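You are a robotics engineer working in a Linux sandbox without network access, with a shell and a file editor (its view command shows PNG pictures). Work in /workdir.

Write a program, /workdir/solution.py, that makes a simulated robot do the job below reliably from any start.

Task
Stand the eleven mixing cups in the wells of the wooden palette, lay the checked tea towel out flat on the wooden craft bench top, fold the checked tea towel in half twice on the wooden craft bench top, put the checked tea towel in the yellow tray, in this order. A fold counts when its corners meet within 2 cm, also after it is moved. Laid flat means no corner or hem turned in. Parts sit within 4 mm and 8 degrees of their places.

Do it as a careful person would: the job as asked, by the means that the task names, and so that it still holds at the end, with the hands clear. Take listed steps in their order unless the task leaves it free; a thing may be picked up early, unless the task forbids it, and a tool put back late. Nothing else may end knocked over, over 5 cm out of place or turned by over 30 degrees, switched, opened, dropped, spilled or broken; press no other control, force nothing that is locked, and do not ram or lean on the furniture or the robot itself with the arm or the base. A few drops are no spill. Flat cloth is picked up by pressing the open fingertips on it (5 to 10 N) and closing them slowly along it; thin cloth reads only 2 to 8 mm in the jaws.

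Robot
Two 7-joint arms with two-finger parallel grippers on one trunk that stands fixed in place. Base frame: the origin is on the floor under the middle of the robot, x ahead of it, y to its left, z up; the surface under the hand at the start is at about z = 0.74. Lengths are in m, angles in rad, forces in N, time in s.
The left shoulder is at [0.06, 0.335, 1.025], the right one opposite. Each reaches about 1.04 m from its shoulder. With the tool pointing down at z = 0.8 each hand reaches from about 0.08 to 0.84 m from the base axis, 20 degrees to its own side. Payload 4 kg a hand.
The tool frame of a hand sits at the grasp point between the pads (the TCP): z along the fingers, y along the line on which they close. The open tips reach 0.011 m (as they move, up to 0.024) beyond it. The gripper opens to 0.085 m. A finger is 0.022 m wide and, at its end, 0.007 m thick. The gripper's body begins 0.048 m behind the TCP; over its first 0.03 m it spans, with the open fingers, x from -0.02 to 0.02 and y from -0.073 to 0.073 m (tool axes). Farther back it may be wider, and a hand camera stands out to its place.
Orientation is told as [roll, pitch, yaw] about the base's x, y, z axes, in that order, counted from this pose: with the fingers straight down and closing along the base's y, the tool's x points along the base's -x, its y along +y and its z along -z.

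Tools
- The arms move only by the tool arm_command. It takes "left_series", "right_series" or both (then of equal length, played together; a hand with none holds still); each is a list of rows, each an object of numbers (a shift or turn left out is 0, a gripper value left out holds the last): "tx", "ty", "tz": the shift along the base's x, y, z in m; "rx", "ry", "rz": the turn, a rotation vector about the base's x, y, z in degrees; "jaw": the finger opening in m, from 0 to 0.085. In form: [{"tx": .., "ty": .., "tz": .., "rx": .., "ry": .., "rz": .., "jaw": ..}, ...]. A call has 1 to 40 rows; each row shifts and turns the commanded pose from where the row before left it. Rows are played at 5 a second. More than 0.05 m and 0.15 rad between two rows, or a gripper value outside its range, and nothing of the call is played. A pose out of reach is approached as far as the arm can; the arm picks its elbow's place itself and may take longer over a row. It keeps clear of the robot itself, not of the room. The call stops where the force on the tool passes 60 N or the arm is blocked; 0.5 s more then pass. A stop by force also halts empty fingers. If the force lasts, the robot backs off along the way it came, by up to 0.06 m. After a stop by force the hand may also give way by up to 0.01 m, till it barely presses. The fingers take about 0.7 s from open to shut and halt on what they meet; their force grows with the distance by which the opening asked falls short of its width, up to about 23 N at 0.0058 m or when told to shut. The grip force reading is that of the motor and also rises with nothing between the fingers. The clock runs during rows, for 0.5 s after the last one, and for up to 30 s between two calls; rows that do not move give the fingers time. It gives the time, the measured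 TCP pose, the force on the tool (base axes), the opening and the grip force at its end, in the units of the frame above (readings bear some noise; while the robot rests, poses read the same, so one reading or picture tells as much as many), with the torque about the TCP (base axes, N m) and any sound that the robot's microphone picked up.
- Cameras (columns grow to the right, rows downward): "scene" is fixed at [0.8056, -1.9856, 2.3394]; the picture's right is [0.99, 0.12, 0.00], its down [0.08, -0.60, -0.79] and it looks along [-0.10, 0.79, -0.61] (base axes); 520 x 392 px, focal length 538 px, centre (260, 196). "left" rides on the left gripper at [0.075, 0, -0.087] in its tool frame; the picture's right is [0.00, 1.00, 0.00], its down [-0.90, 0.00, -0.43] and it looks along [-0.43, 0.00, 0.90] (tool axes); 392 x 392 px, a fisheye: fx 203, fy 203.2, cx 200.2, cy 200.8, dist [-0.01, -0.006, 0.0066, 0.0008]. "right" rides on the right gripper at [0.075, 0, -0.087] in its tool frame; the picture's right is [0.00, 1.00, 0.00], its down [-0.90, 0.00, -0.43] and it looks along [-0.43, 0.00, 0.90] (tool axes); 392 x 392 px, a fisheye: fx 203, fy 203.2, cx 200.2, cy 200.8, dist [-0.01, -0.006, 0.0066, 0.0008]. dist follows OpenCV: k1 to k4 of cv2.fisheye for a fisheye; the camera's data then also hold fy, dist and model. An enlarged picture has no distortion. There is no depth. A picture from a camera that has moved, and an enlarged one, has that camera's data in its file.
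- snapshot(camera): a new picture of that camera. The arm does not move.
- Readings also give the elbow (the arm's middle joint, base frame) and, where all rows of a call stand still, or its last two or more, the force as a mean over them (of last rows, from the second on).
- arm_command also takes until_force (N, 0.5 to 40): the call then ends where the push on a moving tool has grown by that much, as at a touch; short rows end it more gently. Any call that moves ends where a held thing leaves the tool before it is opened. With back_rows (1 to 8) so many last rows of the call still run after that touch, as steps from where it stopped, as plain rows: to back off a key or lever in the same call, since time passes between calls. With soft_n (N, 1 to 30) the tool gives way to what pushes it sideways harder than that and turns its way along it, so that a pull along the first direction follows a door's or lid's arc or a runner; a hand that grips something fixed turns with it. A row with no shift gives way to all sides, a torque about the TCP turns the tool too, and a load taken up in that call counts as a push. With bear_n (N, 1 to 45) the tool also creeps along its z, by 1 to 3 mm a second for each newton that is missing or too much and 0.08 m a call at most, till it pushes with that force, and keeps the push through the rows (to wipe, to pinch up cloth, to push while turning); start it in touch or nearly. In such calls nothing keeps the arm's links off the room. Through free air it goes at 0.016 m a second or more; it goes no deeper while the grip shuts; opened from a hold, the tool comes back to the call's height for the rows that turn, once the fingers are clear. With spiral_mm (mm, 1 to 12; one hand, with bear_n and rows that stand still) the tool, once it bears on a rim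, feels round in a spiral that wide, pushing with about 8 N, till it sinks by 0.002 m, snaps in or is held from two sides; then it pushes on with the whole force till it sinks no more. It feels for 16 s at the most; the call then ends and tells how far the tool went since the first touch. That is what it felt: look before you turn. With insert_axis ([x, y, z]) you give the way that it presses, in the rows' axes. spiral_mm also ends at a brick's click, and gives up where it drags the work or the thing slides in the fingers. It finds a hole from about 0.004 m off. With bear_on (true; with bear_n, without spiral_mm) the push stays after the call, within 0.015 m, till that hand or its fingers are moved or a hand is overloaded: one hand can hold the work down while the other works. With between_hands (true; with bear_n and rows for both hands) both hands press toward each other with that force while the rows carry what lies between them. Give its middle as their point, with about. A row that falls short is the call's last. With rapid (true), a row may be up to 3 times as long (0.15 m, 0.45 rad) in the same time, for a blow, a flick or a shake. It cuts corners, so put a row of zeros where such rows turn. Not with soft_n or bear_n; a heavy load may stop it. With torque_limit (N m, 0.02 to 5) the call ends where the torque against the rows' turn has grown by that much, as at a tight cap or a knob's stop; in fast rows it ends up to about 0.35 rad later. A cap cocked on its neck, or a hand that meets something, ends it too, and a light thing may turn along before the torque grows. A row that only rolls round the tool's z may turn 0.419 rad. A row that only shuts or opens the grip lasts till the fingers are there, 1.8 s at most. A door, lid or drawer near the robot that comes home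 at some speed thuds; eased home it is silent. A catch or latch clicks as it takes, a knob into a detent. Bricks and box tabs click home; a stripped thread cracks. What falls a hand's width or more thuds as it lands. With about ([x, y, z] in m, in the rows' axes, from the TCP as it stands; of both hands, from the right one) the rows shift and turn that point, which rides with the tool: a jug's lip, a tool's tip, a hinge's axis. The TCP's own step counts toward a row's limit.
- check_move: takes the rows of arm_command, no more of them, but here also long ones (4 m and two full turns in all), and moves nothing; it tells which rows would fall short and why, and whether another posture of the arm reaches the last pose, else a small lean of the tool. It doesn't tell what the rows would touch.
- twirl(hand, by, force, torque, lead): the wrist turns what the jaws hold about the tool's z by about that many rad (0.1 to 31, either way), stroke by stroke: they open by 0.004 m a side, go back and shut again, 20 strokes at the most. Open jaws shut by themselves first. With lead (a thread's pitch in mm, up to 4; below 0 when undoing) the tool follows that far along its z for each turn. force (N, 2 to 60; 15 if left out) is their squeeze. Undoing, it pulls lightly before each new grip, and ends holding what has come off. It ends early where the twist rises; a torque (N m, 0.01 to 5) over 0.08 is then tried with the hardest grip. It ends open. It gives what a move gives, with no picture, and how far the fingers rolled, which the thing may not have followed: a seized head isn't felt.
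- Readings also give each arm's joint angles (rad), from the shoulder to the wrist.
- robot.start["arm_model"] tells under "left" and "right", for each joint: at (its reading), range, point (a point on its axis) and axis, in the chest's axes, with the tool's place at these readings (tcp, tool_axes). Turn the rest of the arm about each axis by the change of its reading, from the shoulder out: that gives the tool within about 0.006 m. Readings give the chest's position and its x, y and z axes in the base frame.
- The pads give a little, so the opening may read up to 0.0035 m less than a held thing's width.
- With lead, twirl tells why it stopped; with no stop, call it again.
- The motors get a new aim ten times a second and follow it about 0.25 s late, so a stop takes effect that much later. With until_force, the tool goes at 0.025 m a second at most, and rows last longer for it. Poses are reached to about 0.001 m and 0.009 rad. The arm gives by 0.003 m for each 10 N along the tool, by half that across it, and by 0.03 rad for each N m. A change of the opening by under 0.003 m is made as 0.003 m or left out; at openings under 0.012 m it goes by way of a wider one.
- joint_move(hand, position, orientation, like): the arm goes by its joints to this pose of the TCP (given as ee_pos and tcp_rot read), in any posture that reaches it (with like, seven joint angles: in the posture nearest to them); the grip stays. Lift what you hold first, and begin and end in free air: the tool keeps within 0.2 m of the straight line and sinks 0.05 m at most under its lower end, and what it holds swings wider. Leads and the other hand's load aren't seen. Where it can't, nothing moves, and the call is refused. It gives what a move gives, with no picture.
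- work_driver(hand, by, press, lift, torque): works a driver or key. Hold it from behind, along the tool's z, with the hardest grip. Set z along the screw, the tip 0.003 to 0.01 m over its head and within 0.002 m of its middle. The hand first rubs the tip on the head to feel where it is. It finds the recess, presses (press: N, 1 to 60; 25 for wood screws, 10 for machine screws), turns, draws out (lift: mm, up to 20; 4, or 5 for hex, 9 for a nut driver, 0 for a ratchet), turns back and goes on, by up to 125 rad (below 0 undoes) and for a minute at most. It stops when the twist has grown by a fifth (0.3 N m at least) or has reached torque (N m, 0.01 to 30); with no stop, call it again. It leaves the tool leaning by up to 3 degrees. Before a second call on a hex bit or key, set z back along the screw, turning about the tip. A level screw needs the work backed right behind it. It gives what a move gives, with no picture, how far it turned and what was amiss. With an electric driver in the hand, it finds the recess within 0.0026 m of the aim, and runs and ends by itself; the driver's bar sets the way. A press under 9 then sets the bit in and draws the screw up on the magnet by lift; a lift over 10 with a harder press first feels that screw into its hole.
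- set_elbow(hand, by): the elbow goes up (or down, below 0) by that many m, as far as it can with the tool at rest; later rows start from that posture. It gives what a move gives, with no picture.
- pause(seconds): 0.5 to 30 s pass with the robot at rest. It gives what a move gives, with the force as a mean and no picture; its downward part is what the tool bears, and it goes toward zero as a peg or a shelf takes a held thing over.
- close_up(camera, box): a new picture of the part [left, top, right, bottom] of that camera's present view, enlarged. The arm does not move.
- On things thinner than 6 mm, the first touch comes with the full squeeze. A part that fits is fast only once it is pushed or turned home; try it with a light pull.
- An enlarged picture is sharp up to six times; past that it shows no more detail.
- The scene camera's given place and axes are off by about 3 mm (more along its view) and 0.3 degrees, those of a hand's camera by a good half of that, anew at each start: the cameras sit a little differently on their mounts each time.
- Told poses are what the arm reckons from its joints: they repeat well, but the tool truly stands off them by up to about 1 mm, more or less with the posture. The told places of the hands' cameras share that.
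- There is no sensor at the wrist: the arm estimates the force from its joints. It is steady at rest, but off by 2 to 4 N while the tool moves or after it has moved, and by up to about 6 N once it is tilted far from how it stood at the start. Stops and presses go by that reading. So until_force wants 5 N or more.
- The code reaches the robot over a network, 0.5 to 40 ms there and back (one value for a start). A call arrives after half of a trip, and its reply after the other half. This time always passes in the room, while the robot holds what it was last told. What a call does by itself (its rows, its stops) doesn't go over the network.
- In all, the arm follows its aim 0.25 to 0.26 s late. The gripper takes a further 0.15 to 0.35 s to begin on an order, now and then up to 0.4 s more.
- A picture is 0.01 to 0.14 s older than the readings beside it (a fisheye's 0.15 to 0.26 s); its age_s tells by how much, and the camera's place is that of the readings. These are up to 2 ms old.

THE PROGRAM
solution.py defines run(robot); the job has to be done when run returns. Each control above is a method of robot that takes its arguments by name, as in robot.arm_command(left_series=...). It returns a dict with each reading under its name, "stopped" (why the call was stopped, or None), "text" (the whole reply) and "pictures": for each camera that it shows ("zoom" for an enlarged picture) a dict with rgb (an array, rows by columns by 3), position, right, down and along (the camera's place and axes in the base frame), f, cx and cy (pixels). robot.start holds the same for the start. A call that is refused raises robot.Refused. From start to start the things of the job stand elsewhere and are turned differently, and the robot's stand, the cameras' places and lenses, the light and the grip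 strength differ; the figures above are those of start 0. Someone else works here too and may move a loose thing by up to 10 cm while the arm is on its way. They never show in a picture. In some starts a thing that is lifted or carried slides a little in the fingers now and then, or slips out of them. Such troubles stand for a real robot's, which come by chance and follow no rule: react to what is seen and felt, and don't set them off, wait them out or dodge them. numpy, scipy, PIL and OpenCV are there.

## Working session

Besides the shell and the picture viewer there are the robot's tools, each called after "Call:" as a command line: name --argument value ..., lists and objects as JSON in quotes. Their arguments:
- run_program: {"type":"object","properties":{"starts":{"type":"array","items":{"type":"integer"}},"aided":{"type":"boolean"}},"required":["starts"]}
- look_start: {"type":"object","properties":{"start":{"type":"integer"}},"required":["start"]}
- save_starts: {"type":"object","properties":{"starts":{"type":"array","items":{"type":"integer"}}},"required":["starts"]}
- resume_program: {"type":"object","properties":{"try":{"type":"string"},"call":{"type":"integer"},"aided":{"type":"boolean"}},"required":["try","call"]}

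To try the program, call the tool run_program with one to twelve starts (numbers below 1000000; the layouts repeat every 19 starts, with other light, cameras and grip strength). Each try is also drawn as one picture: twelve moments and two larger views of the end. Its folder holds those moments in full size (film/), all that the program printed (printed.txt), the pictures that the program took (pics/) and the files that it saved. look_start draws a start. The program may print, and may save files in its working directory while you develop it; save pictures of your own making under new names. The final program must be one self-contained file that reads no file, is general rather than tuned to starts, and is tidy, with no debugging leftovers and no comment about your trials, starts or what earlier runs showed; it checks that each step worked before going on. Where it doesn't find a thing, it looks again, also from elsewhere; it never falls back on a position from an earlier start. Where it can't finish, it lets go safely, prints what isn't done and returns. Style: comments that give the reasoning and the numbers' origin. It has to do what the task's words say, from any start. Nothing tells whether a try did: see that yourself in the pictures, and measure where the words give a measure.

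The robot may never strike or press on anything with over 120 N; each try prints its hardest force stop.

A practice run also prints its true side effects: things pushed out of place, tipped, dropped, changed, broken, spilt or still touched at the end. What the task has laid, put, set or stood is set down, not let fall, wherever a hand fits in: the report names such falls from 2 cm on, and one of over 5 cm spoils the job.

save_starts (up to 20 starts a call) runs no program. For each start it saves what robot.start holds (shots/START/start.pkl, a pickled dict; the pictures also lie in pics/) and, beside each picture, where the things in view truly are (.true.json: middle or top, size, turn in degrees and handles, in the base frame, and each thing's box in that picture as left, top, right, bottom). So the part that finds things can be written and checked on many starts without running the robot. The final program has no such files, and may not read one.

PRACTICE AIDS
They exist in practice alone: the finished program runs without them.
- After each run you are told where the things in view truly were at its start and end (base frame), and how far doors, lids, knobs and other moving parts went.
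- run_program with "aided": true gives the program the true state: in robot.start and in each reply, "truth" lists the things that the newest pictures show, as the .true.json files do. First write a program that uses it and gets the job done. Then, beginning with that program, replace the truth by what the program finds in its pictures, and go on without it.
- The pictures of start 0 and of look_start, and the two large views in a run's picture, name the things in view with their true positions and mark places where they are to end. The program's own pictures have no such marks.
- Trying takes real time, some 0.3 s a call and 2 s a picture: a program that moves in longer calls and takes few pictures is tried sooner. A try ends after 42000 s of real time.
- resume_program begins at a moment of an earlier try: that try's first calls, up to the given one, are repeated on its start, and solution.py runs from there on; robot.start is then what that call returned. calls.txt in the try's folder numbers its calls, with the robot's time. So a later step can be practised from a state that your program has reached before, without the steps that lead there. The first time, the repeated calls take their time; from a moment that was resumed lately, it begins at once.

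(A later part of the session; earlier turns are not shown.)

```bash
cd /workdir && ls runs/036_start658 | head -100 | tr '\n' ' '; grep -n "RESULT\|== fold\|TRUE" runs/036_start658/log.txt | cut -c1-200 | tail -40
```

```text
calls.txt d001_survey.pkl d002_cup.pkl d003_cup.pkl d004_cup.pkl d005_cup.pkl d006_cup.pkl d007_cup.pkl d008_cup.pkl d009_cup.pkl d010_cup.pkl d011_cup.pkl d012_cup.pkl d013_cup.pkl d014_cup.pkl d015_cup.pkl d016_cup.pkl d017_cup.pkl d018_cup.pkl d019_cup.pkl d020_cup.pkl d021_cup.pkl d022_cup.pkl d023_cup.pkl d024_cup.pkl d025_cup.pkl d026_cup.pkl d027_cup.pkl d028_cup.pkl d029_cup.pkl d030_cup.pkl d031_cup.pkl d032_cup.pkl d033_cup.pkl d034_cup.pkl d035_cup.pkl d036_survey.pkl d037_cup.pkl d038_cup.pkl d039_cup.pkl d040_cup.pkl d041_cup.pkl d042_cup.pkl d043_cup.pkl d044_cup.pkl d045_cup.pkl d046_cup.pkl d047_cup.pkl d048_survey.pkl d049_survey.pkl d050_survey.pkl d051_cup.pkl d052_cup.pkl d053_cup.pkl d054_cup.pkl d055_cup.pkl d056_cup.pkl d057_survey.pkl d058_cup.pkl d059_cup.pkl d060_cup.pkl d061_cup.pkl d062_cup.pkl d063_cup.pkl d064_cup.pkl d065_cup.pkl d066_cup.pkl d067_cup.pkl d068_cup.pkl d069_towel.pkl d070_towel.pkl d071_towel.pkl d072_towel.pkl d073_towel.pkl d074_towel.pkl d075_towel.pkl d079_towel.pkl d085_towel.pkl d086_towel.pkl d087_towel.pkl d088_towel.pkl d089_towel.pkl d090_towel.pkl d091_towel.pkl d092_towel.pkl d093_towel.pkl d094_towel.pkl d098_towel.pkl d104_towel.pkl d105_towel.pkl d106_towel.pkl d107_towel.pkl d108_towel.pkl d109_towel.pkl film.png log.txt printed.txt solution.py v069_towel_292.jpg v070_towel_307.jpg 218:[408 541s 3195r]   TRUE carried [[0.353, -0.242, 0.78], [0.353, -0.255, 0.783], [0.354, -0.242, 0.775], [0.361, -0.248, 0.762]] 0.08 0.918
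220:[411 545s 3266r]   TRUE carried [[0.353, -0.124, 0.742], [0.355, -0.127, 0.749], [0.352, -0.115, 0.742], [0.364, -0.14, 0.741]] 0.24 0.784
222:[421 553s 3317r]   TRUE  [[0.354, -0.124, 0.742], [0.355, -0.128, 0.749], [0.352, -0.115, 0.742], [0.364, -0.14, 0.741]] 0.27 0.759
224:[421 553s 3317r] RESULT est 18.4
225:[421 553s 3318r] RESULT [ 8. 15. 28.] share 0.264 body [8. 0.] box [14.  2.]
230:[432 564s 3353r]   TRUE  [[0.354, -0.124, 0.742], [0.355, -0.128, 0.749], [0.352, -0.115, 0.742], [0.364, -0.14, 0.741]] 0.27 0.759
235:[439 580s 3498r]   TRUE hang [[0.804, 0.091, 1.031], [0.737, 0.157, 1.131], [0.695, 0.194, 0.983], [0.775, 0.176, 0.907]] 0.13 1.26
237:[447 588s 3585r]   TRUE  [[0.44, -0.239, 0.744], [0.341, -0.135, 0.766], [0.437, 0.023, 0.741], [0.488, 0.001, 0.743]] 0.32 0.88
242:[454 605s 3836r]   TRUE  [[0.3, -0.019, 0.976], [0.282, -0.001, 1.096], [0.274, 0.197, 1.141], [0.334, 0.188, 1.134]] 0.24 1.161
243:[455 610s 3924r]   TRUE laid [[0.522, -0.015, 0.741], [0.641, -0.003, 0.743], [0.644, 0.194, 0.767], [0.702, 0.181, 0.762]] 0.35 0.789
245:[464 617s 3966r]   TRUE  [[0.521, -0.007, 0.741], [0.641, 0.005, 0.742], [0.638, 0.194, 0.745], [0.683, 0.189, 0.741]] 0.38 0.78
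250:[471 634s 4113r]   TRUE hang [[0.738, -0.229, 0.842], [0.703, -0.093, 1.047], [0.739, -0.08, 1.211], [0.687, -0.127, 0.903]] 0.12 1.255
252:[479 642s 4202r]   TRUE  [[0.662, 0.027, 0.753], [0.426, 0.165, 0.741], [0.321, 0.278, 0.87], [0.528, 0.037, 0.741]] 0.36 0.883
257:[486 666s 4493r]   TRUE  [[0.309, -0.254, 1.138], [0.303, 0.085, 0.958], [0.311, 0.269, 1.125], [0.32, -0.076, 0.961]] 0.13 1.151
258:[487 671s 4572r]   TRUE laid [[0.68, -0.249, 0.767], [0.504, 0.087, 0.753], [0.689, 0.265, 0.76], [0.514, -0.077, 0.743]] 0.49 0.779
260:[496 677s 4608r]   TRUE  [[0.693, -0.254, 0.749], [0.502, 0.08, 0.751], [0.693, 0.245, 0.741], [0.512, -0.086, 0.743]] 0.55 0.76
264:[503 697s 4823r]   TRUE laid [[0.303, -0.17, 0.757], [0.334, 0.176, 0.741], [0.58, 0.176, 0.741], [0.442, -0.127, 0.741]] 0.62 0.77
266:[512 704s 4872r]   TRUE  [[0.317, -0.198, 0.753], [0.314, 0.173, 0.742], [0.584, 0.175, 0.741], [0.442, -0.128, 0.741]] 0.65 0.768
270:[525 717s 4951r]   TRUE  [[0.431, -0.217, 0.759], [0.397, 0.158, 0.751], [0.688, 0.171, 0.742], [0.605, -0.169, 0.741]] 0.83 0.766
274:[532 739s 5176r]   TRUE laid [[0.671, -0.187, 0.743], [0.334, -0.184, 0.741], [0.331, 0.102, 0.741], [0.667, 0.098, 0.745]] 0.85 0.766
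276:[541 748s 5219r]   TRUE  [[0.671, -0.187, 0.743], [0.296, -0.179, 0.742], [0.309, 0.108, 0.741], [0.667, 0.098, 0.745]] 0.91 0.767
280:[554 761s 5284r]   TRUE  [[0.749, -0.149, 0.744], [0.356, -0.149, 0.743], [0.358, 0.143, 0.741], [0.749, 0.134, 0.745]] 0.97 0.751
284:[554 761s 5284r] == fold 1 -1 [ 1. -1.]
289:[560 783s 5500r]   TRUE carried [[0.252, -0.189, 0.772], [0.237, -0.183, 0.775], [0.235, 0.106, 0.775], [0.256, 0.094, 0.773]] 0.08 0.968
291:[563 787s 5569r]   TRUE carried [[0.356, -0.191, 0.741], [0.356, -0.186, 0.745], [0.356, 0.108, 0.744], [0.356, 0.101, 0.741]] 0.49 0.772
293:[573 796s 5620r]   TRUE  [[0.356, -0.191, 0.741], [0.356, -0.186, 0.745], [0.356, 0.108, 0.744], [0.356, 0.102, 0.741]] 0.53 0.749
294:[573 796s 5620r] RESULT [6. 7.] share 0.512 body [2. 3.] box [4. 7.]
295:[573 796s 5620r] == fold 2 [[-68.0, 1.0], [64.0, 0.0]]
300:[581 822s 5957r]   TRUE carried [[0.36, -0.237, 0.764], [0.358, -0.252, 0.781], [0.353, -0.213, 0.775], [0.364, -0.22, 0.772]] 0.07 0.919
302:[584 826s 6011r]   TRUE carried [[0.361, -0.138, 0.741], [0.356, -0.126, 0.747], [0.349, -0.112, 0.741], [0.362, -0.127, 0.742]] 0.24 0.785
305:[595 836s 6058r]   TRUE  [[0.361, -0.138, 0.741], [0.356, -0.126, 0.747], [0.349, -0.112, 0.741], [0.363, -0.127, 0.742]] 0.27 0.762
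307:[595 836s 6058r] RESULT est 24.0
308:[595 836s 6058r] RESULT [ 9. 14. 29.] share 0.269 body [8. 5.] box [13.  8.]
313:[606 847s 6086r]   TRUE  [[0.361, -0.138, 0.741], [0.356, -0.126, 0.747], [0.349, -0.112, 0.741], [0.363, -0.127, 0.742]] 0.27 0.762
319:[614 868s 6280r]   TRUE hang [[0.702, 0.188, 1.084], [0.689, 0.199, 1.102], [0.794, 0.215, 1.056], [0.735, 0.183, 1.057]] 0.11 1.255
321:[622 876s 6379r]   TRUE  [[0.374, -0.13, 0.743], [0.325, -0.122, 0.741], [0.445, -0.158, 0.743], [0.398, -0.125, 0.743]] 0.14 0.887
324:[633 894s 6508r]   TRUE  [[0.577, 0.062, 0.742], [0.551, 0.16, 0.741], [0.626, -0.033, 0.743], [0.568, 0.022, 0.741]] 0.2 0.786
329:[640 910s 6687r]   TRUE hang [[0.674, 0.195, 1.067], [0.74, 0.213, 1.014], [0.712, 0.132, 1.218], [0.73, 0.157, 1.193]] 0.1 1.271
331:[648 918s 6928r]   TRUE  [[0.432, -0.148, 0.741], [0.437, -0.051, 0.746], [0.301, -0.218, 0.871], [0.323, -0.211, 0.822]] 0.18 0.9
334:[659 932s 7192r]   TRUE  [[0.514, 0.088, 0.766], [0.49, 0.055, 0.747], [0.687, 0.094, 0.78], [0.643, 0.101, 0.769]] 0.3 0.799
```

```bash
cd /workdir; ls runs/050*/ runs/044*/ runs/048*/ | tr '\n' ' '; for r in 044 050; do grep -v "\] look\| tips " runs/${r}_*/log.txt | sed 's/array//g' | cut -c1-220; done; diff src_bak9/p8_towel_job.py src_bak13/p8_towel_job.py; diff src_bak9/p7_towel_hands.py src_bak13/p7_towel_hands.py
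```

```text
runs/044_start654/: calls.txt d001_towel.pkl d002_towel.pkl d011_towel.pkl film.png log.txt printed.txt solution.py v001_towel_9.jpg v002_towel_26.jpg v003_shut_31.jpg v004_shut_32.jpg v005_top_35.jpg v006_top_36.jpg v007_over_38.jpg v008_over_39.jpg v009_opened_41.jpg v010_opened_42.jpg v011_towel_50.jpg  runs/048_start654/: calls.txt d001_towel.pkl d002_towel.pkl film.png log.txt printed.txt solution.py v001_towel_9.jpg v002_towel_26.jpg v003_w0.034_33.jpg v004_w0.024_35.jpg v005_w0.014_37.jpg v006_w0_39.jpg v007_lift_41.jpg v008_lift_44.jpg v009_w0.034_54.jpg v010_w0.024_56.jpg v011_w0.014_58.jpg v012_w0_60.jpg v013_lift_62.jpg v014_lift_65.jpg  runs/050_start654/: calls.txt d001_towel.pkl d002_towel.pkl d011_towel.pkl d012_towel.pkl d016_towel.pkl d017_towel.pkl film.png log.txt printed.txt solution.py v001_towel_9.jpg v002_towel_26.jpg v003_shut_31.jpg v004_shut_32.jpg v005_over_35.jpg v006_over_36.jpg v007_left_39.jpg v008_left_40.jpg v009_up_45.jpg v010_up_46.jpg v011_towel_56.jpg v012_towel_79.jpg v013_in_83.jpg v014_shut_87.jpg v015_over_89.jpg v016_towel_101.jpg v017_towel_124.jpg [9 413s 12r]   TRUE  [[0.399, -0.301, 0.741], [0.398, 0.086, 0.741], [0.689, 0.096, 0.749], [0.692, -0.298, 0.743]] 0.97 0.749
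[9 413s 12r] == fold 1 -89 [-2. -2.]
[10 413s 16r]   !! check_move  left hand would fall short: row 5 (row 5: the arm would meet the other arm; short by 0.019 m and 0.0 rad; another posture of the arm reaches the last pose)
[11 413s 17r]   ridge [('left', ([ 0.4403, -0.1068]), 1, 10), ('right', ([ 0.6529, -0.1042]), 1, -10)]
[14 432s 120r] pinched [('left', ([ 0.4403, -0.1068]), 0.002, ([-0.4,  1.2, 10.8]), 0.7669), ('right', ([ 0.6529, -0.1042]), 0.004, ([-1.4,  3.7,  9.1]), 0.7655)]
[15 433s 133r]   lifted [0.002, 0.0024]
[16 441s 196r]   TRUE carried [[0.26, 0.117, 0.775], [0.264, 0.1, 0.773], [0.274, -0.164, 0.769], [0.25, -0.155, 0.774]] 0.09 0.97
[17 445s 235r]   TRUE carried [[0.374, 0.127, 0.742], [0.374, 0.121, 0.741], [0.371, -0.175, 0.741], [0.373, -0.164, 0.746]] 0.49 0.763
[26 456s 265r]   TRUE  [[0.374, 0.127, 0.742], [0.374, 0.121, 0.741], [0.371, -0.175, 0.741], [0.373, -0.163, 0.746]] 0.51 0.753
[26 456s 265r] RESULT [ 6. 13.] share 0.507 body [1. 3.] box [3. 5.]
[26 456s 265r] True [ 1. -1.] {}
[26 456s 265r] == fold 2 [([0.5394, 0.0889]), ([0.4119, 0.0888])] [([ 0.5383, -0.1408]), ([ 0.4108, -0.1388])]
[27 456s 267r]   ridge [('left', ([0.412 , 0.1138]), -180, 0), ('right', ([0.5396, 0.1139]), 0, -10)]
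[30 466s 314r] pinched [('left', ([0.412 , 0.1138]), 0.0036, ([0.6, 1.5, 9.6]), 0.7659), ('right', ([0.5396, 0.1139]), 0.0036, ([-3.6,  2.7, 10.2]), 0.7661)]
[32 466s 317r]   TRUE shut [[0.392, 0.106, 0.745], [0.388, 0.103, 0.747], [0.374, -0.173, 0.741], [0.376, -0.161, 0.746]] 0.45 0.759
[33 468s 327r]   lifted [0.0032, 0.0036]
[34 470s 352r]   TRUE carried [[0.378, -0.014, 0.85], [0.39, 0.0, 0.844], [0.374, -0.172, 0.741], [0.376, -0.16, 0.745]] 0.29 0.871
[36 470s 354r]   TRUE top [[0.378, -0.014, 0.85], [0.39, 0.0, 0.844], [0.374, -0.172, 0.741], [0.376, -0.16, 0.745]] 0.29 0.871
[37 472s 379r]   TRUE carried [[0.386, -0.123, 0.76], [0.402, -0.112, 0.764], [0.374, -0.171, 0.741], [0.376, -0.161, 0.747]] 0.25 0.775
[39 472s 382r]   TRUE over [[0.386, -0.123, 0.76], [0.402, -0.112, 0.764], [0.374, -0.171, 0.741], [0.376, -0.161, 0.747]] 0.25 0.775
[42 473s 398r]   TRUE opened [[0.377, -0.134, 0.772], [0.408, -0.107, 0.758], [0.375, -0.171, 0.741], [0.376, -0.161, 0.746]] 0.26 0.772
[50 481s 429r]   TRUE  [[0.372, -0.17, 0.757], [0.377, -0.158, 0.756], [0.375, -0.172, 0.741], [0.376, -0.162, 0.744]] 0.26 0.761
[50 481s 429r]   layers [[2.0, 2.0], [2.0, -16.0], [2.0, -10.0]]
[50 481s 429r] RESULT est 17.9
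[50 481s 429r] RESULT [10. 13. 21.] share 0.252 body [ 1. -0.] box [4. 6.]
[50 481s 429r]   layers [[2.0, 2.0], [2.0, -16.0], [2.0, -10.0]]
[50 481s 429r] CRASH Traceback (most recent call last):
  File "solution.py", line 2287, in run
    try: experiment(setup(robot))
         ~~~~~~~~~~^^^^^^^^^^^^^^
  File "solution.py", line 2291, in experiment
    packet=fold_again(job.hands,strip); job.check_folds(packet)
                                        ~~~~~~~~~~~~~~~^^^^^^^^
  File "solution.py", line 2108, in check_folds
    raise Trouble("the corners of the folded towel do not meet")
<run_path>.Trouble: the corners of the folded towel do not meet

[9 413s 13r]   TRUE  [[0.399, -0.301, 0.741], [0.398, 0.086, 0.741], [0.689, 0.096, 0.749], [0.692, -0.298, 0.743]] 0.97 0.749
[9 413s 13r] == fold 1 -89 [-2. -2.]
[10 413s 16r]   !! check_move  left hand would fall short: row 5 (row 5: the arm would meet the other arm; short by 0.019 m and 0.0 rad; another posture of the arm reaches the last pose)
[11 413s 17r]   ridge [('left', ([ 0.4403, -0.1068]), 1, 10), ('right', ([ 0.6529, -0.1042]), 1, -10)]
[14 430s 156r] pinched [('left', ([ 0.4403, -0.1068]), 0.0024, ([1.2, 0.6, 8.8]), 0.7665), ('right', ([ 0.6529, -0.1042]), 0.004, ([-1.4, -0.1, 10.3]), 0.7655)]
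[15 431s 172r]   lifted [0.0024, 0.0024]
[16 439s 277r]   TRUE carried [[0.269, 0.118, 0.774], [0.268, 0.103, 0.772], [0.268, -0.169, 0.77], [0.248, -0.157, 0.776]] 0.1 0.969
[17 443s 327r]   TRUE carried [[0.372, 0.127, 0.741], [0.372, 0.118, 0.741], [0.372, -0.178, 0.741], [0.373, -0.166, 0.746]] 0.5 0.762
[26 454s 371r]   TRUE  [[0.373, 0.127, 0.741], [0.373, 0.119, 0.741], [0.372, -0.177, 0.741], [0.373, -0.165, 0.746]] 0.51 0.753
[26 454s 371r] RESULT [ 8. 13.] share 0.508 body [1. 4.] box [2. 6.]
[26 454s 371r] True [ 1. -1.] {}
[26 454s 371r] == fold 2 [([0.5356, 0.0848]), ([0.4182, 0.0828])] [([ 0.5365, -0.1278]), ([ 0.4191, -0.1268])]
[27 454s 373r]   ridge [('left', ([0.4181, 0.1078]), -179, 0), ('right', ([0.5355, 0.1098]), 1, -10)]
[30 464s 463r] pinched [('left', ([0.4181, 0.1078]), 0.0052, ([1.6, 2.9, 9.5]), 0.7657), ('right', ([0.5355, 0.1098]), 0.0032, ([-4.9,  3.2, 10. ]), 0.768)]
[32 464s 467r]   TRUE shut [[0.387, 0.096, 0.765], [0.389, 0.106, 0.743], [0.377, -0.175, 0.741], [0.378, -0.163, 0.746]] 0.45 0.765
[33 465s 488r]   lifted [0.0048, 0.0032]
[34 469s 540r]   TRUE carried [[0.381, -0.119, 0.776], [0.392, -0.106, 0.755], [0.377, -0.176, 0.741], [0.377, -0.164, 0.746]] 0.26 0.776
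[36 469s 543r]   TRUE over [[0.381, -0.119, 0.776], [0.391, -0.106, 0.755], [0.377, -0.176, 0.741], [0.377, -0.164, 0.746]] 0.26 0.776
[40 473s 589r]   TRUE left [[0.379, -0.14, 0.768], [0.395, -0.124, 0.772], [0.377, -0.176, 0.741], [0.377, -0.164, 0.745]] 0.26 0.772
[46 479s 619r]   TRUE up [[0.377, -0.148, 0.758], [0.387, -0.14, 0.768], [0.377, -0.177, 0.741], [0.377, -0.165, 0.745]] 0.26 0.772
[56 488s 659r]   TRUE  [[0.376, -0.148, 0.758], [0.387, -0.14, 0.768], [0.377, -0.176, 0.741], [0.377, -0.165, 0.745]] 0.26 0.77
[56 488s 659r]   layers [[2.0, 2.0], [3.0, -16.0], [3.0, -16.0]]
[56 488s 659r] RESULT est 17.2
[56 488s 659r] RESULT [12. 21. 46.] share 0.248 body [-2.  1.] box [1. 5.]
[56 488s 659r]   layers [[2.0, 2.0], [3.0, -16.0], [3.0, -16.0]]
[60 495s 673r] yellow tray Rectangle(centre=([0.615 , 0.2807]), angle=0.0, size=(0.2654999694824219, 0.21600001525878906))
[63 498s 681r] follow tray [-0.0011 -0.0008 -0.001 ]
[72 511s 711r] yellow tray Rectangle(centre=([0.4685, 0.1742]), angle=0.0, size=(0.267, 0.21450003051757813))
[79 516s 726r]   TRUE  [[0.376, -0.148, 0.758], [0.387, -0.14, 0.768], [0.377, -0.176, 0.741], [0.377, -0.165, 0.745]] 0.26 0.77
[79 516s 726r]   layers [[2.0, 2.0], [3.0, -15.0], [3.0, -15.0]]
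[79 516s 726r] RESULT est 16.5
[79 516s 726r] RESULT [12. 21. 46.] share 0.248 body [-2.  1.] box [0. 6.]
[79 516s 726r]   layers [[2.0, 2.0], [3.0, -15.0], [3.0, -15.0]]
[79 516s 726r] == carry
[79 516s 726r]   VARIANT depth3 0.03
[80 516s 730r]   ridge [('left', ([ 0.5356, -0.0296]), -1, 0), ('right', ([ 0.4064, -0.0281]), 179, -10)]
[83 524s 756r]   TRUE in [[0.377, -0.148, 0.758], [0.387, -0.14, 0.768], [0.377, -0.176, 0.741], [0.377, -0.165, 0.745]] 0.25 0.77
[87 533s 859r] clamped [(0.0052, ([-0.2,  0.9,  0.6])), (0.0052, ([-1.6,  1.7,  3.3]))]
[87 533s 859r]   TRUE shut [[0.376, -0.149, 0.761], [0.388, -0.135, 0.768], [0.377, -0.182, 0.741], [0.377, -0.17, 0.745]] 0.25 0.77
[88 538s 913r]   TRUE carried [[0.368, 0.093, 0.764], [0.379, 0.102, 0.773], [0.366, 0.065, 0.76], [0.367, 0.074, 0.756]] 0.17 0.815
[90 539s 935r]   TRUE carried [[0.371, 0.148, 0.764], [0.383, 0.156, 0.774], [0.369, 0.114, 0.745], [0.37, 0.127, 0.749]] 0.22 0.785
[92 544s 976r]   elbow left [-0.02   -0.0961 -0.0173]
[93 546s 979r]   elbow right [ 0.1077 -0.0457 -0.0357]
[101 553s 992r]   TRUE  [[0.371, 0.148, 0.765], [0.383, 0.156, 0.774], [0.37, 0.115, 0.745], [0.371, 0.128, 0.749]] 0.26 0.776
[101 553s 992r] in tray by -0.017
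[101 553s 992r]   layers [[2.0, 2.0], [-2.0, -28.0], [-2.0, -17.0]]
[101 553s 992r] RESULT est 30.1
[101 553s 992r] RESULT [14. 26. 52.] share 0.25 body [ 1. -2.] box [5. 2.]
[101 553s 992r]   layers [[2.0, 2.0], [-2.0, -28.0], [-2.0, -17.0]]
[105 559s 1003r] yellow tray Rectangle(centre=([0.4663, 0.1742]), angle=0.0, size=(0.27149993896484376, 0.21299995422363283))
[108 562s 1010r] follow tray [ 0.0012 -0.0008  0.0025]
[117 573s 1052r] yellow tray Rectangle(centre=([0.6172, 0.0833]), angle=-28.995960235595703, size=(0.2657630615234375, 0.21538618469238283))
[124 577s 1066r]   TRUE  [[0.52, 0.108, 0.765], [0.534, 0.111, 0.774], [0.502, 0.079, 0.745], [0.509, 0.09, 0.749]] 0.26 0.775
[124 577s 1066r] in tray by -0.0164
[124 577s 1066r]   layers [[2.0, 2.0], [-2.0, 4.0], [0.0, 4.0]]
[124 577s 1066r] RESULT est 4.1
[124 577s 1066r] RESULT [14. 26. 54.] share 0.251 body [ 2. -1.] box [5. 2.]
[124 577s 1066r]   layers [[2.0, 2.0], [-2.0, 4.0], [0.0, 4.0]]
6a7
> PLEAT_HEIGHT = 0.4 * PLEAT_OPENING
216,220c217,226
< def fold(hands, ends, opening, half, end, way, tilt):
<     """Lift the towel by its centre line, so that its halves hang against each other, and lay
<     them down together, with the hands going along a way to `end`. No hem is touched, and the
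<     pinched ridge becomes the fold. Returns where the towel then lies, and how far it was turned."""
<     line, hanging = np.mean(ends, axis=0), half - 0.4 * opening
---
> def fold_once(hands, sheet):
>     """Lift the towel by the centre line across its length, so that the halves hang against each
>     other, and lay them down together: no hem is touched, and the pinched ridge becomes the fold.
>     The strip comes to lie from left to right, straight before the robot, where both arms reach
>     all of it."""
>     inset, tilt, way = 0.04, 20, direction(0)
>     ends = np.array([sheet.find((TOWEL_LENGTH / 2, across)) for across in (inset, TOWEL_WIDTH - inset)])
>     line, hanging = ends.mean(axis=0), TOWEL_LENGTH / 2 - PLEAT_HEIGHT
>     end = np.array([max(hands.lane.edge_x + 0.025, 0.37) + hanging,
>                     max(hands.lane.right_y + TOWEL_WIDTH / 2 + 0.05, -0.025)])
221a228
>     log('== fold 1', round(sheet.view.box.angle), (1000 * (ends - sheet.view.box.centre) @ sheet.axes[0]).round())  # DEV
227,228c234,235
<         (end - 0.05 * way, 0.03), (end - 0.03 * way, 0.018), (end, 0.018))]
<     ridge = hands.plan_ridge(ends, opening, way, lifting + laying)
---
>         (end - 0.05 * way, 0.03), (end - 0.025 * way, 0.012), (end, 0.006))]
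>     ridge = hands.plan_ridge(ends, PLEAT_OPENING, way, lifting + laying, 1)
230d236
<     for h in HANDS * (half < 0.16): hand_shot(hands.arms, h, 'pleat', (120, 130, 280, 290))  # DEV
232d237
<     scene_shot(hands.arms, at_height(start, BENCH_Z + half / 2), 0.18); hand_shot(hands.arms, 'right', 'held', (70, 60, 330, 320))  # DEV
234,247c239
<     hand_shot(hands.arms, 'right', 'laid', (70, 60, 330, 320))  # DEV
<     hands.leave(ridge)
<     return end - (hanging - half / 2) * way, ridge.turn
< 
< 
< def fold_once(hands, sheet):
<     """Across its length, so that the strip is wide enough for two hands again. It comes to lie
<     from left to right, close before the robot, where both arms reach all of it."""
<     lane = hands.lane
<     ends = np.array([sheet.find((TOWEL_LENGTH / 2, across)) for across in (0.04, TOWEL_WIDTH - 0.04)])
<     end = np.array([max(lane.edge_x + 0.02, 0.35) + TOWEL_LENGTH / 2 - 0.012,
<                     max(lane.right_y + 0.035 + TOWEL_WIDTH / 2, -0.04)])
<     log('== fold 1', round(sheet.view.box.angle), (1000 * (ends - sheet.view.box.centre) @ sheet.axes[0]).round())  # DEV
<     middle, turn = fold(hands, ends, PLEAT_OPENING, TOWEL_LENGTH / 2, end, direction(0), 20)
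---
>     hands.leave(way)
249c241
<     senses = [np.sign(direction(bearing(axis) + turn).sum()) for axis in sheet.axes]
---
>     senses = [np.sign(direction(bearing(axis) + ridge.turn).sum()) for axis in sheet.axes]
251c243
<     return strip.seen_in(hands.look(middle, 0.35, CLOTH_Z + LAYER))
---
>     return strip.seen_in(hands.look(end - (hanging - TOWEL_LENGTH / 4) * way, 0.35, CLOTH_Z + LAYER))
255,261c247,276
<     """Towards the tray. It takes a wide pinch to get hold of the lower layer too."""
<     ends = np.array([strip.find((along, TOWEL_WIDTH / 2)) for along in (0.03, TOWEL_LENGTH / 2 - 0.035)])
<     end = np.array([ends[:, 0].mean(), max(hands.lane.right_y + 0.235, -0.08)])
<     log('== fold 2', (1000 * (ends - strip.view.box.centre) @ strip.axes.T).round().tolist())  # DEV
<     middle, _ = fold(hands, ends, 0.072, TOWEL_WIDTH / 2, end, direction(90), 25)
<     packet = replace(strip, size=strip.size / (1, 2))
<     return packet.seen_in(hands.look(middle, 0.3, CLOTH_Z + 3 * LAYER))
---
>     """Carry the strip's left end over on to its right end, so that the fold faces the tray. A
>     pinch from above would shift one layer against the other. So the inner fingers pin both, and
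>     the outer ones start on the bare bench and sweep both hems up against them."""
>     view, (away, left) = strip.view, strip.axes
>     u, v = strip.axes @ (view.edge - view.centre).T
>     reach, opening = dev_choice('reach'), 0.05
>     pins, goals = [], []
>     for place in np.percentile(u, [90, 10]) + [-0.03, dev_choice('inset2')]:
>         # Where one layer sticks out at one end, it falls short at the other.
>         right_end, left_end = np.percentile(v[np.abs(u - place) < 0.012], [15, 85])
>         pin = min(right_end + TOWEL_WIDTH, left_end) - reach
>         pins.append(view.centre + place * away + pin * left)
>         goals.append(view.centre + place * away + (right_end + left_end - pin + 0.007) * left)
>     start, end = np.mean(pins, axis=0), np.mean(goals, axis=0)
>     log('== fold 2', pins, goals)  # DEV
>     # On a triangular path the lifted half hangs slack, and does not pull at the other.
>     stations = [(start + share * (end - start), height, 0, share) for share, height in (
>         (0.15, 0.05), (0.5, 0.11), (0.85, 0.055), (1.0, 0.012))]
>     ridge = hands.plan_ridge(pins + opening / 2 * left, opening, -left, stations, -1, dev_choice('step'))
>     hands.pinch(ridge.grips)
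>     hands.carry(ridge, stations)
>     both_shots(hands.arms, 'over')  # DEV
>     hands.leave(-left, 0.0)
>     both_shots(hands.arms, 'left')  # DEV
>     outward = [unit(grip.point - ridge.middle) for grip in ridge.grips]
>     corners = [view.centre + out * (TOWEL_LENGTH / 4 - 0.01) + np.percentile(v, 5) * left for out in outward]
>     hands.iron([replace(grip, point=corner + 0.045 * left, opening=0.0, step=0.0, travel=-0.04 * left)
>                 for grip, corner in zip(ridge.grips, corners)])
>     packet = replace(strip, stripes=-strip.stripes, size=strip.size / (1, 2))
>     return packet.seen_in(hands.look(view.centre - TOWEL_WIDTH / 4 * left, 0.3, CLOTH_Z + 3 * LAYER))
285c300
<     ridge = hands.plan_ridge(ends, opening, way, taking + drawing)
---
>     ridge = hands.plan_ridge(ends, opening, way, taking + drawing, -1)
289c304
<     hands.leave(ridge)
---
>     hands.leave(way)
9d8
< LEAST_CLEARANCE = 0.015
53a53
>     step: float = 0.0   # how much higher the inner finger stands than the outer one
74a75,79
>     @property
>     def least_clearance(self):
>         """Scooping hands stand back to back, where they are slimmer than the model's balls."""
>         return 0.0 if self.step else 0.015
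> 
95a101
>         roll = Rotation.from_rotvec(np.arctan2(self.step, self.opening) * np.cross(at_height(self.inward, 0), UP))
97,98c103,105
<             z = BENCH_Z + height + FINGER_WIDTH / 2 * abs(direction(lean)[1])
<             pose = tool_pose(at_height(self.point, z), heading, lean, offset=(0, 0, tip_length(self.opening)))
---
>             z = BENCH_Z + height + self.step / 2 + FINGER_WIDTH / 2 * abs(direction(lean)[1])
>             axes = roll.as_matrix() @ tool_axes(tool_pose(np.zeros(3), heading, lean))
>             pose = pose_of(at_height(self.point, z) - tip_length(self.opening) * axes[:, 2], axes, heading)
132c139,140
<             if bends.min() < 10 or np.abs(twists).max() > 155 or clearance(poses) < LEAST_CLEARANCE \
---
>             if bends.min() < 10 or np.abs(twists).max() > 157 \
>                     or clearance(poses) < self.grips[0].least_clearance \
190c198
<         if len(poses) == 2 and clearance(poses) < LEAST_CLEARANCE:
---
>         if len(poses) == 2 and clearance(poses) < grips[0].least_clearance:
228,230c236,247
<     def pinch(self, grips):
<         """Press the open tips on the cloth and shut them slowly. At a hem the hand moves inward
<         as they shut, so that the inner finger stands still and pins the towel where it lies."""
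---
>     def iron(self, grips):
>         arms, hands = self.arms, [grip.hand for grip in grips]
>         arms.move({grip.hand: grip.pose(0.06) for grip in grips}, jaw=0.0)
>         arms.move({grip.hand: [grip.pose(0.025), grip.pose(0.011), shifted(grip.pose(0.009), *grip.travel)]
>                    for grip in grips}, step=0.01)
>         arms.shift(hands, z=0.03); arms.settle(); both_shots(arms, 'up'); arms.shift(hands, z=-0.03, step=0.01)  # DEV
>         arms.set_jaws(hands, *[0] * 5, bear_n=8)
>         arms.shift(hands, z=0.08)
> 
>     def gather(self, grips, gap):
>         """Press the open tips on the cloth and shut them slowly to a gap. At a hem the hand moves
>         inward as they shut, so that the inner finger stands still and pins the towel where it lies."""
233c250
<         steps = round(max(grip.opening for grip in grips) / 0.005)
---
>         steps = round((max(grip.opening for grip in grips) - gap) / 0.005)
237c254
<             widths = np.linspace(grip.opening, 0, steps + 1)[1:]
---
>             widths = np.linspace(grip.opening, gap, steps + 1)[1:]
239c256
<             shift = at_height(grip.inward * grip.opening / 2 / steps, -0.0001)
---
>             shift = at_height(grip.inward * (grip.opening - gap) / 2 / steps, -0.0001)
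241c258
<             series[f"{grip.hand}_series"] = [{"jaw": grip.opening}] * pressing + closing + [{"jaw": 0}] * 3
---
>             series[f"{grip.hand}_series"] = [{"jaw": grip.opening}] * pressing + closing + [{"jaw": gap}] * 3
245d261
<             self.held[grip.hand] = grip
249a266,272
> 
>     def pinch(self, grips):
>         """Take up a pleat with each grip."""
>         arms = self.arms
>         self.gather(grips, 0.0)
>         self.held.update({grip.hand: grip for grip in grips})
>         if grips[0].step: both_shots(arms, 'shut')  # DEV
277c300
<     def plan_ridge(self, ends, opening, way, stations):
---
>     def plan_ridge(self, ends, opening, way, stations, left_flip, step=0.0):
279c302,303
<         are to take it through the stations without touching each other."""
---
>         are to take it through the stations without touching each other. A hand's flip is 1 with
>         its camera towards the other hand, else -1."""
281c305,307
<             for order, flips in itertools.product((1, -1), itertools.product((1, -1), repeat=2)):
---
>             for order, *flips in itertools.product((1, -1), [left_flip], (1, -1)):
>                 if step and leans[::order][1]:
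>                     continue
286c312,313
<                     grips.append(Grip(hand, point, along, np.zeros(2), opening, heading=heading, lean=flip * lean))
---
>                     grips.append(Grip(hand, point, along, np.sign(step) * way, opening,
>                                       heading=heading, lean=flip * lean, step=step))
313,314c340,341
<     def leave(self, ridge):
<         """Open the jaws a little and draw them off forwards, so that the ridge tips over that way."""
---
>     def leave(self, way, rise=0.025):
>         """Open the jaws a little and draw the hands off along a way, so that what they held tips over that way."""
316,318c343,345
<         self.held.clear()
<         self.arms.move({hand: [shifted(self.arms.aim[hand], *ahead * ridge.way, up)
<                                for ahead, up in ((0.04, 0.025), (0.06, 0.09))] for hand in HANDS}, step=0.015)
---
>         self.held = {}
>         self.arms.move({hand: [shifted(self.arms.aim[hand], *ahead * way, up)
>                                for ahead, up in ((0.04, rise), (0.06, 0.09))] for hand in HANDS}, step=0.015)
```

```bash
cd /workdir && d=runs/050_start654; python3 dev/flow.py 0.9 $d/v003* $d/v004* $d/v005* $d/v006* / $d/v007* $d/v008* $d/v009* $d/v010* / $d/v011* $d/v013* $d/v015*
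```

```text
(1065, 1420, 3)
```

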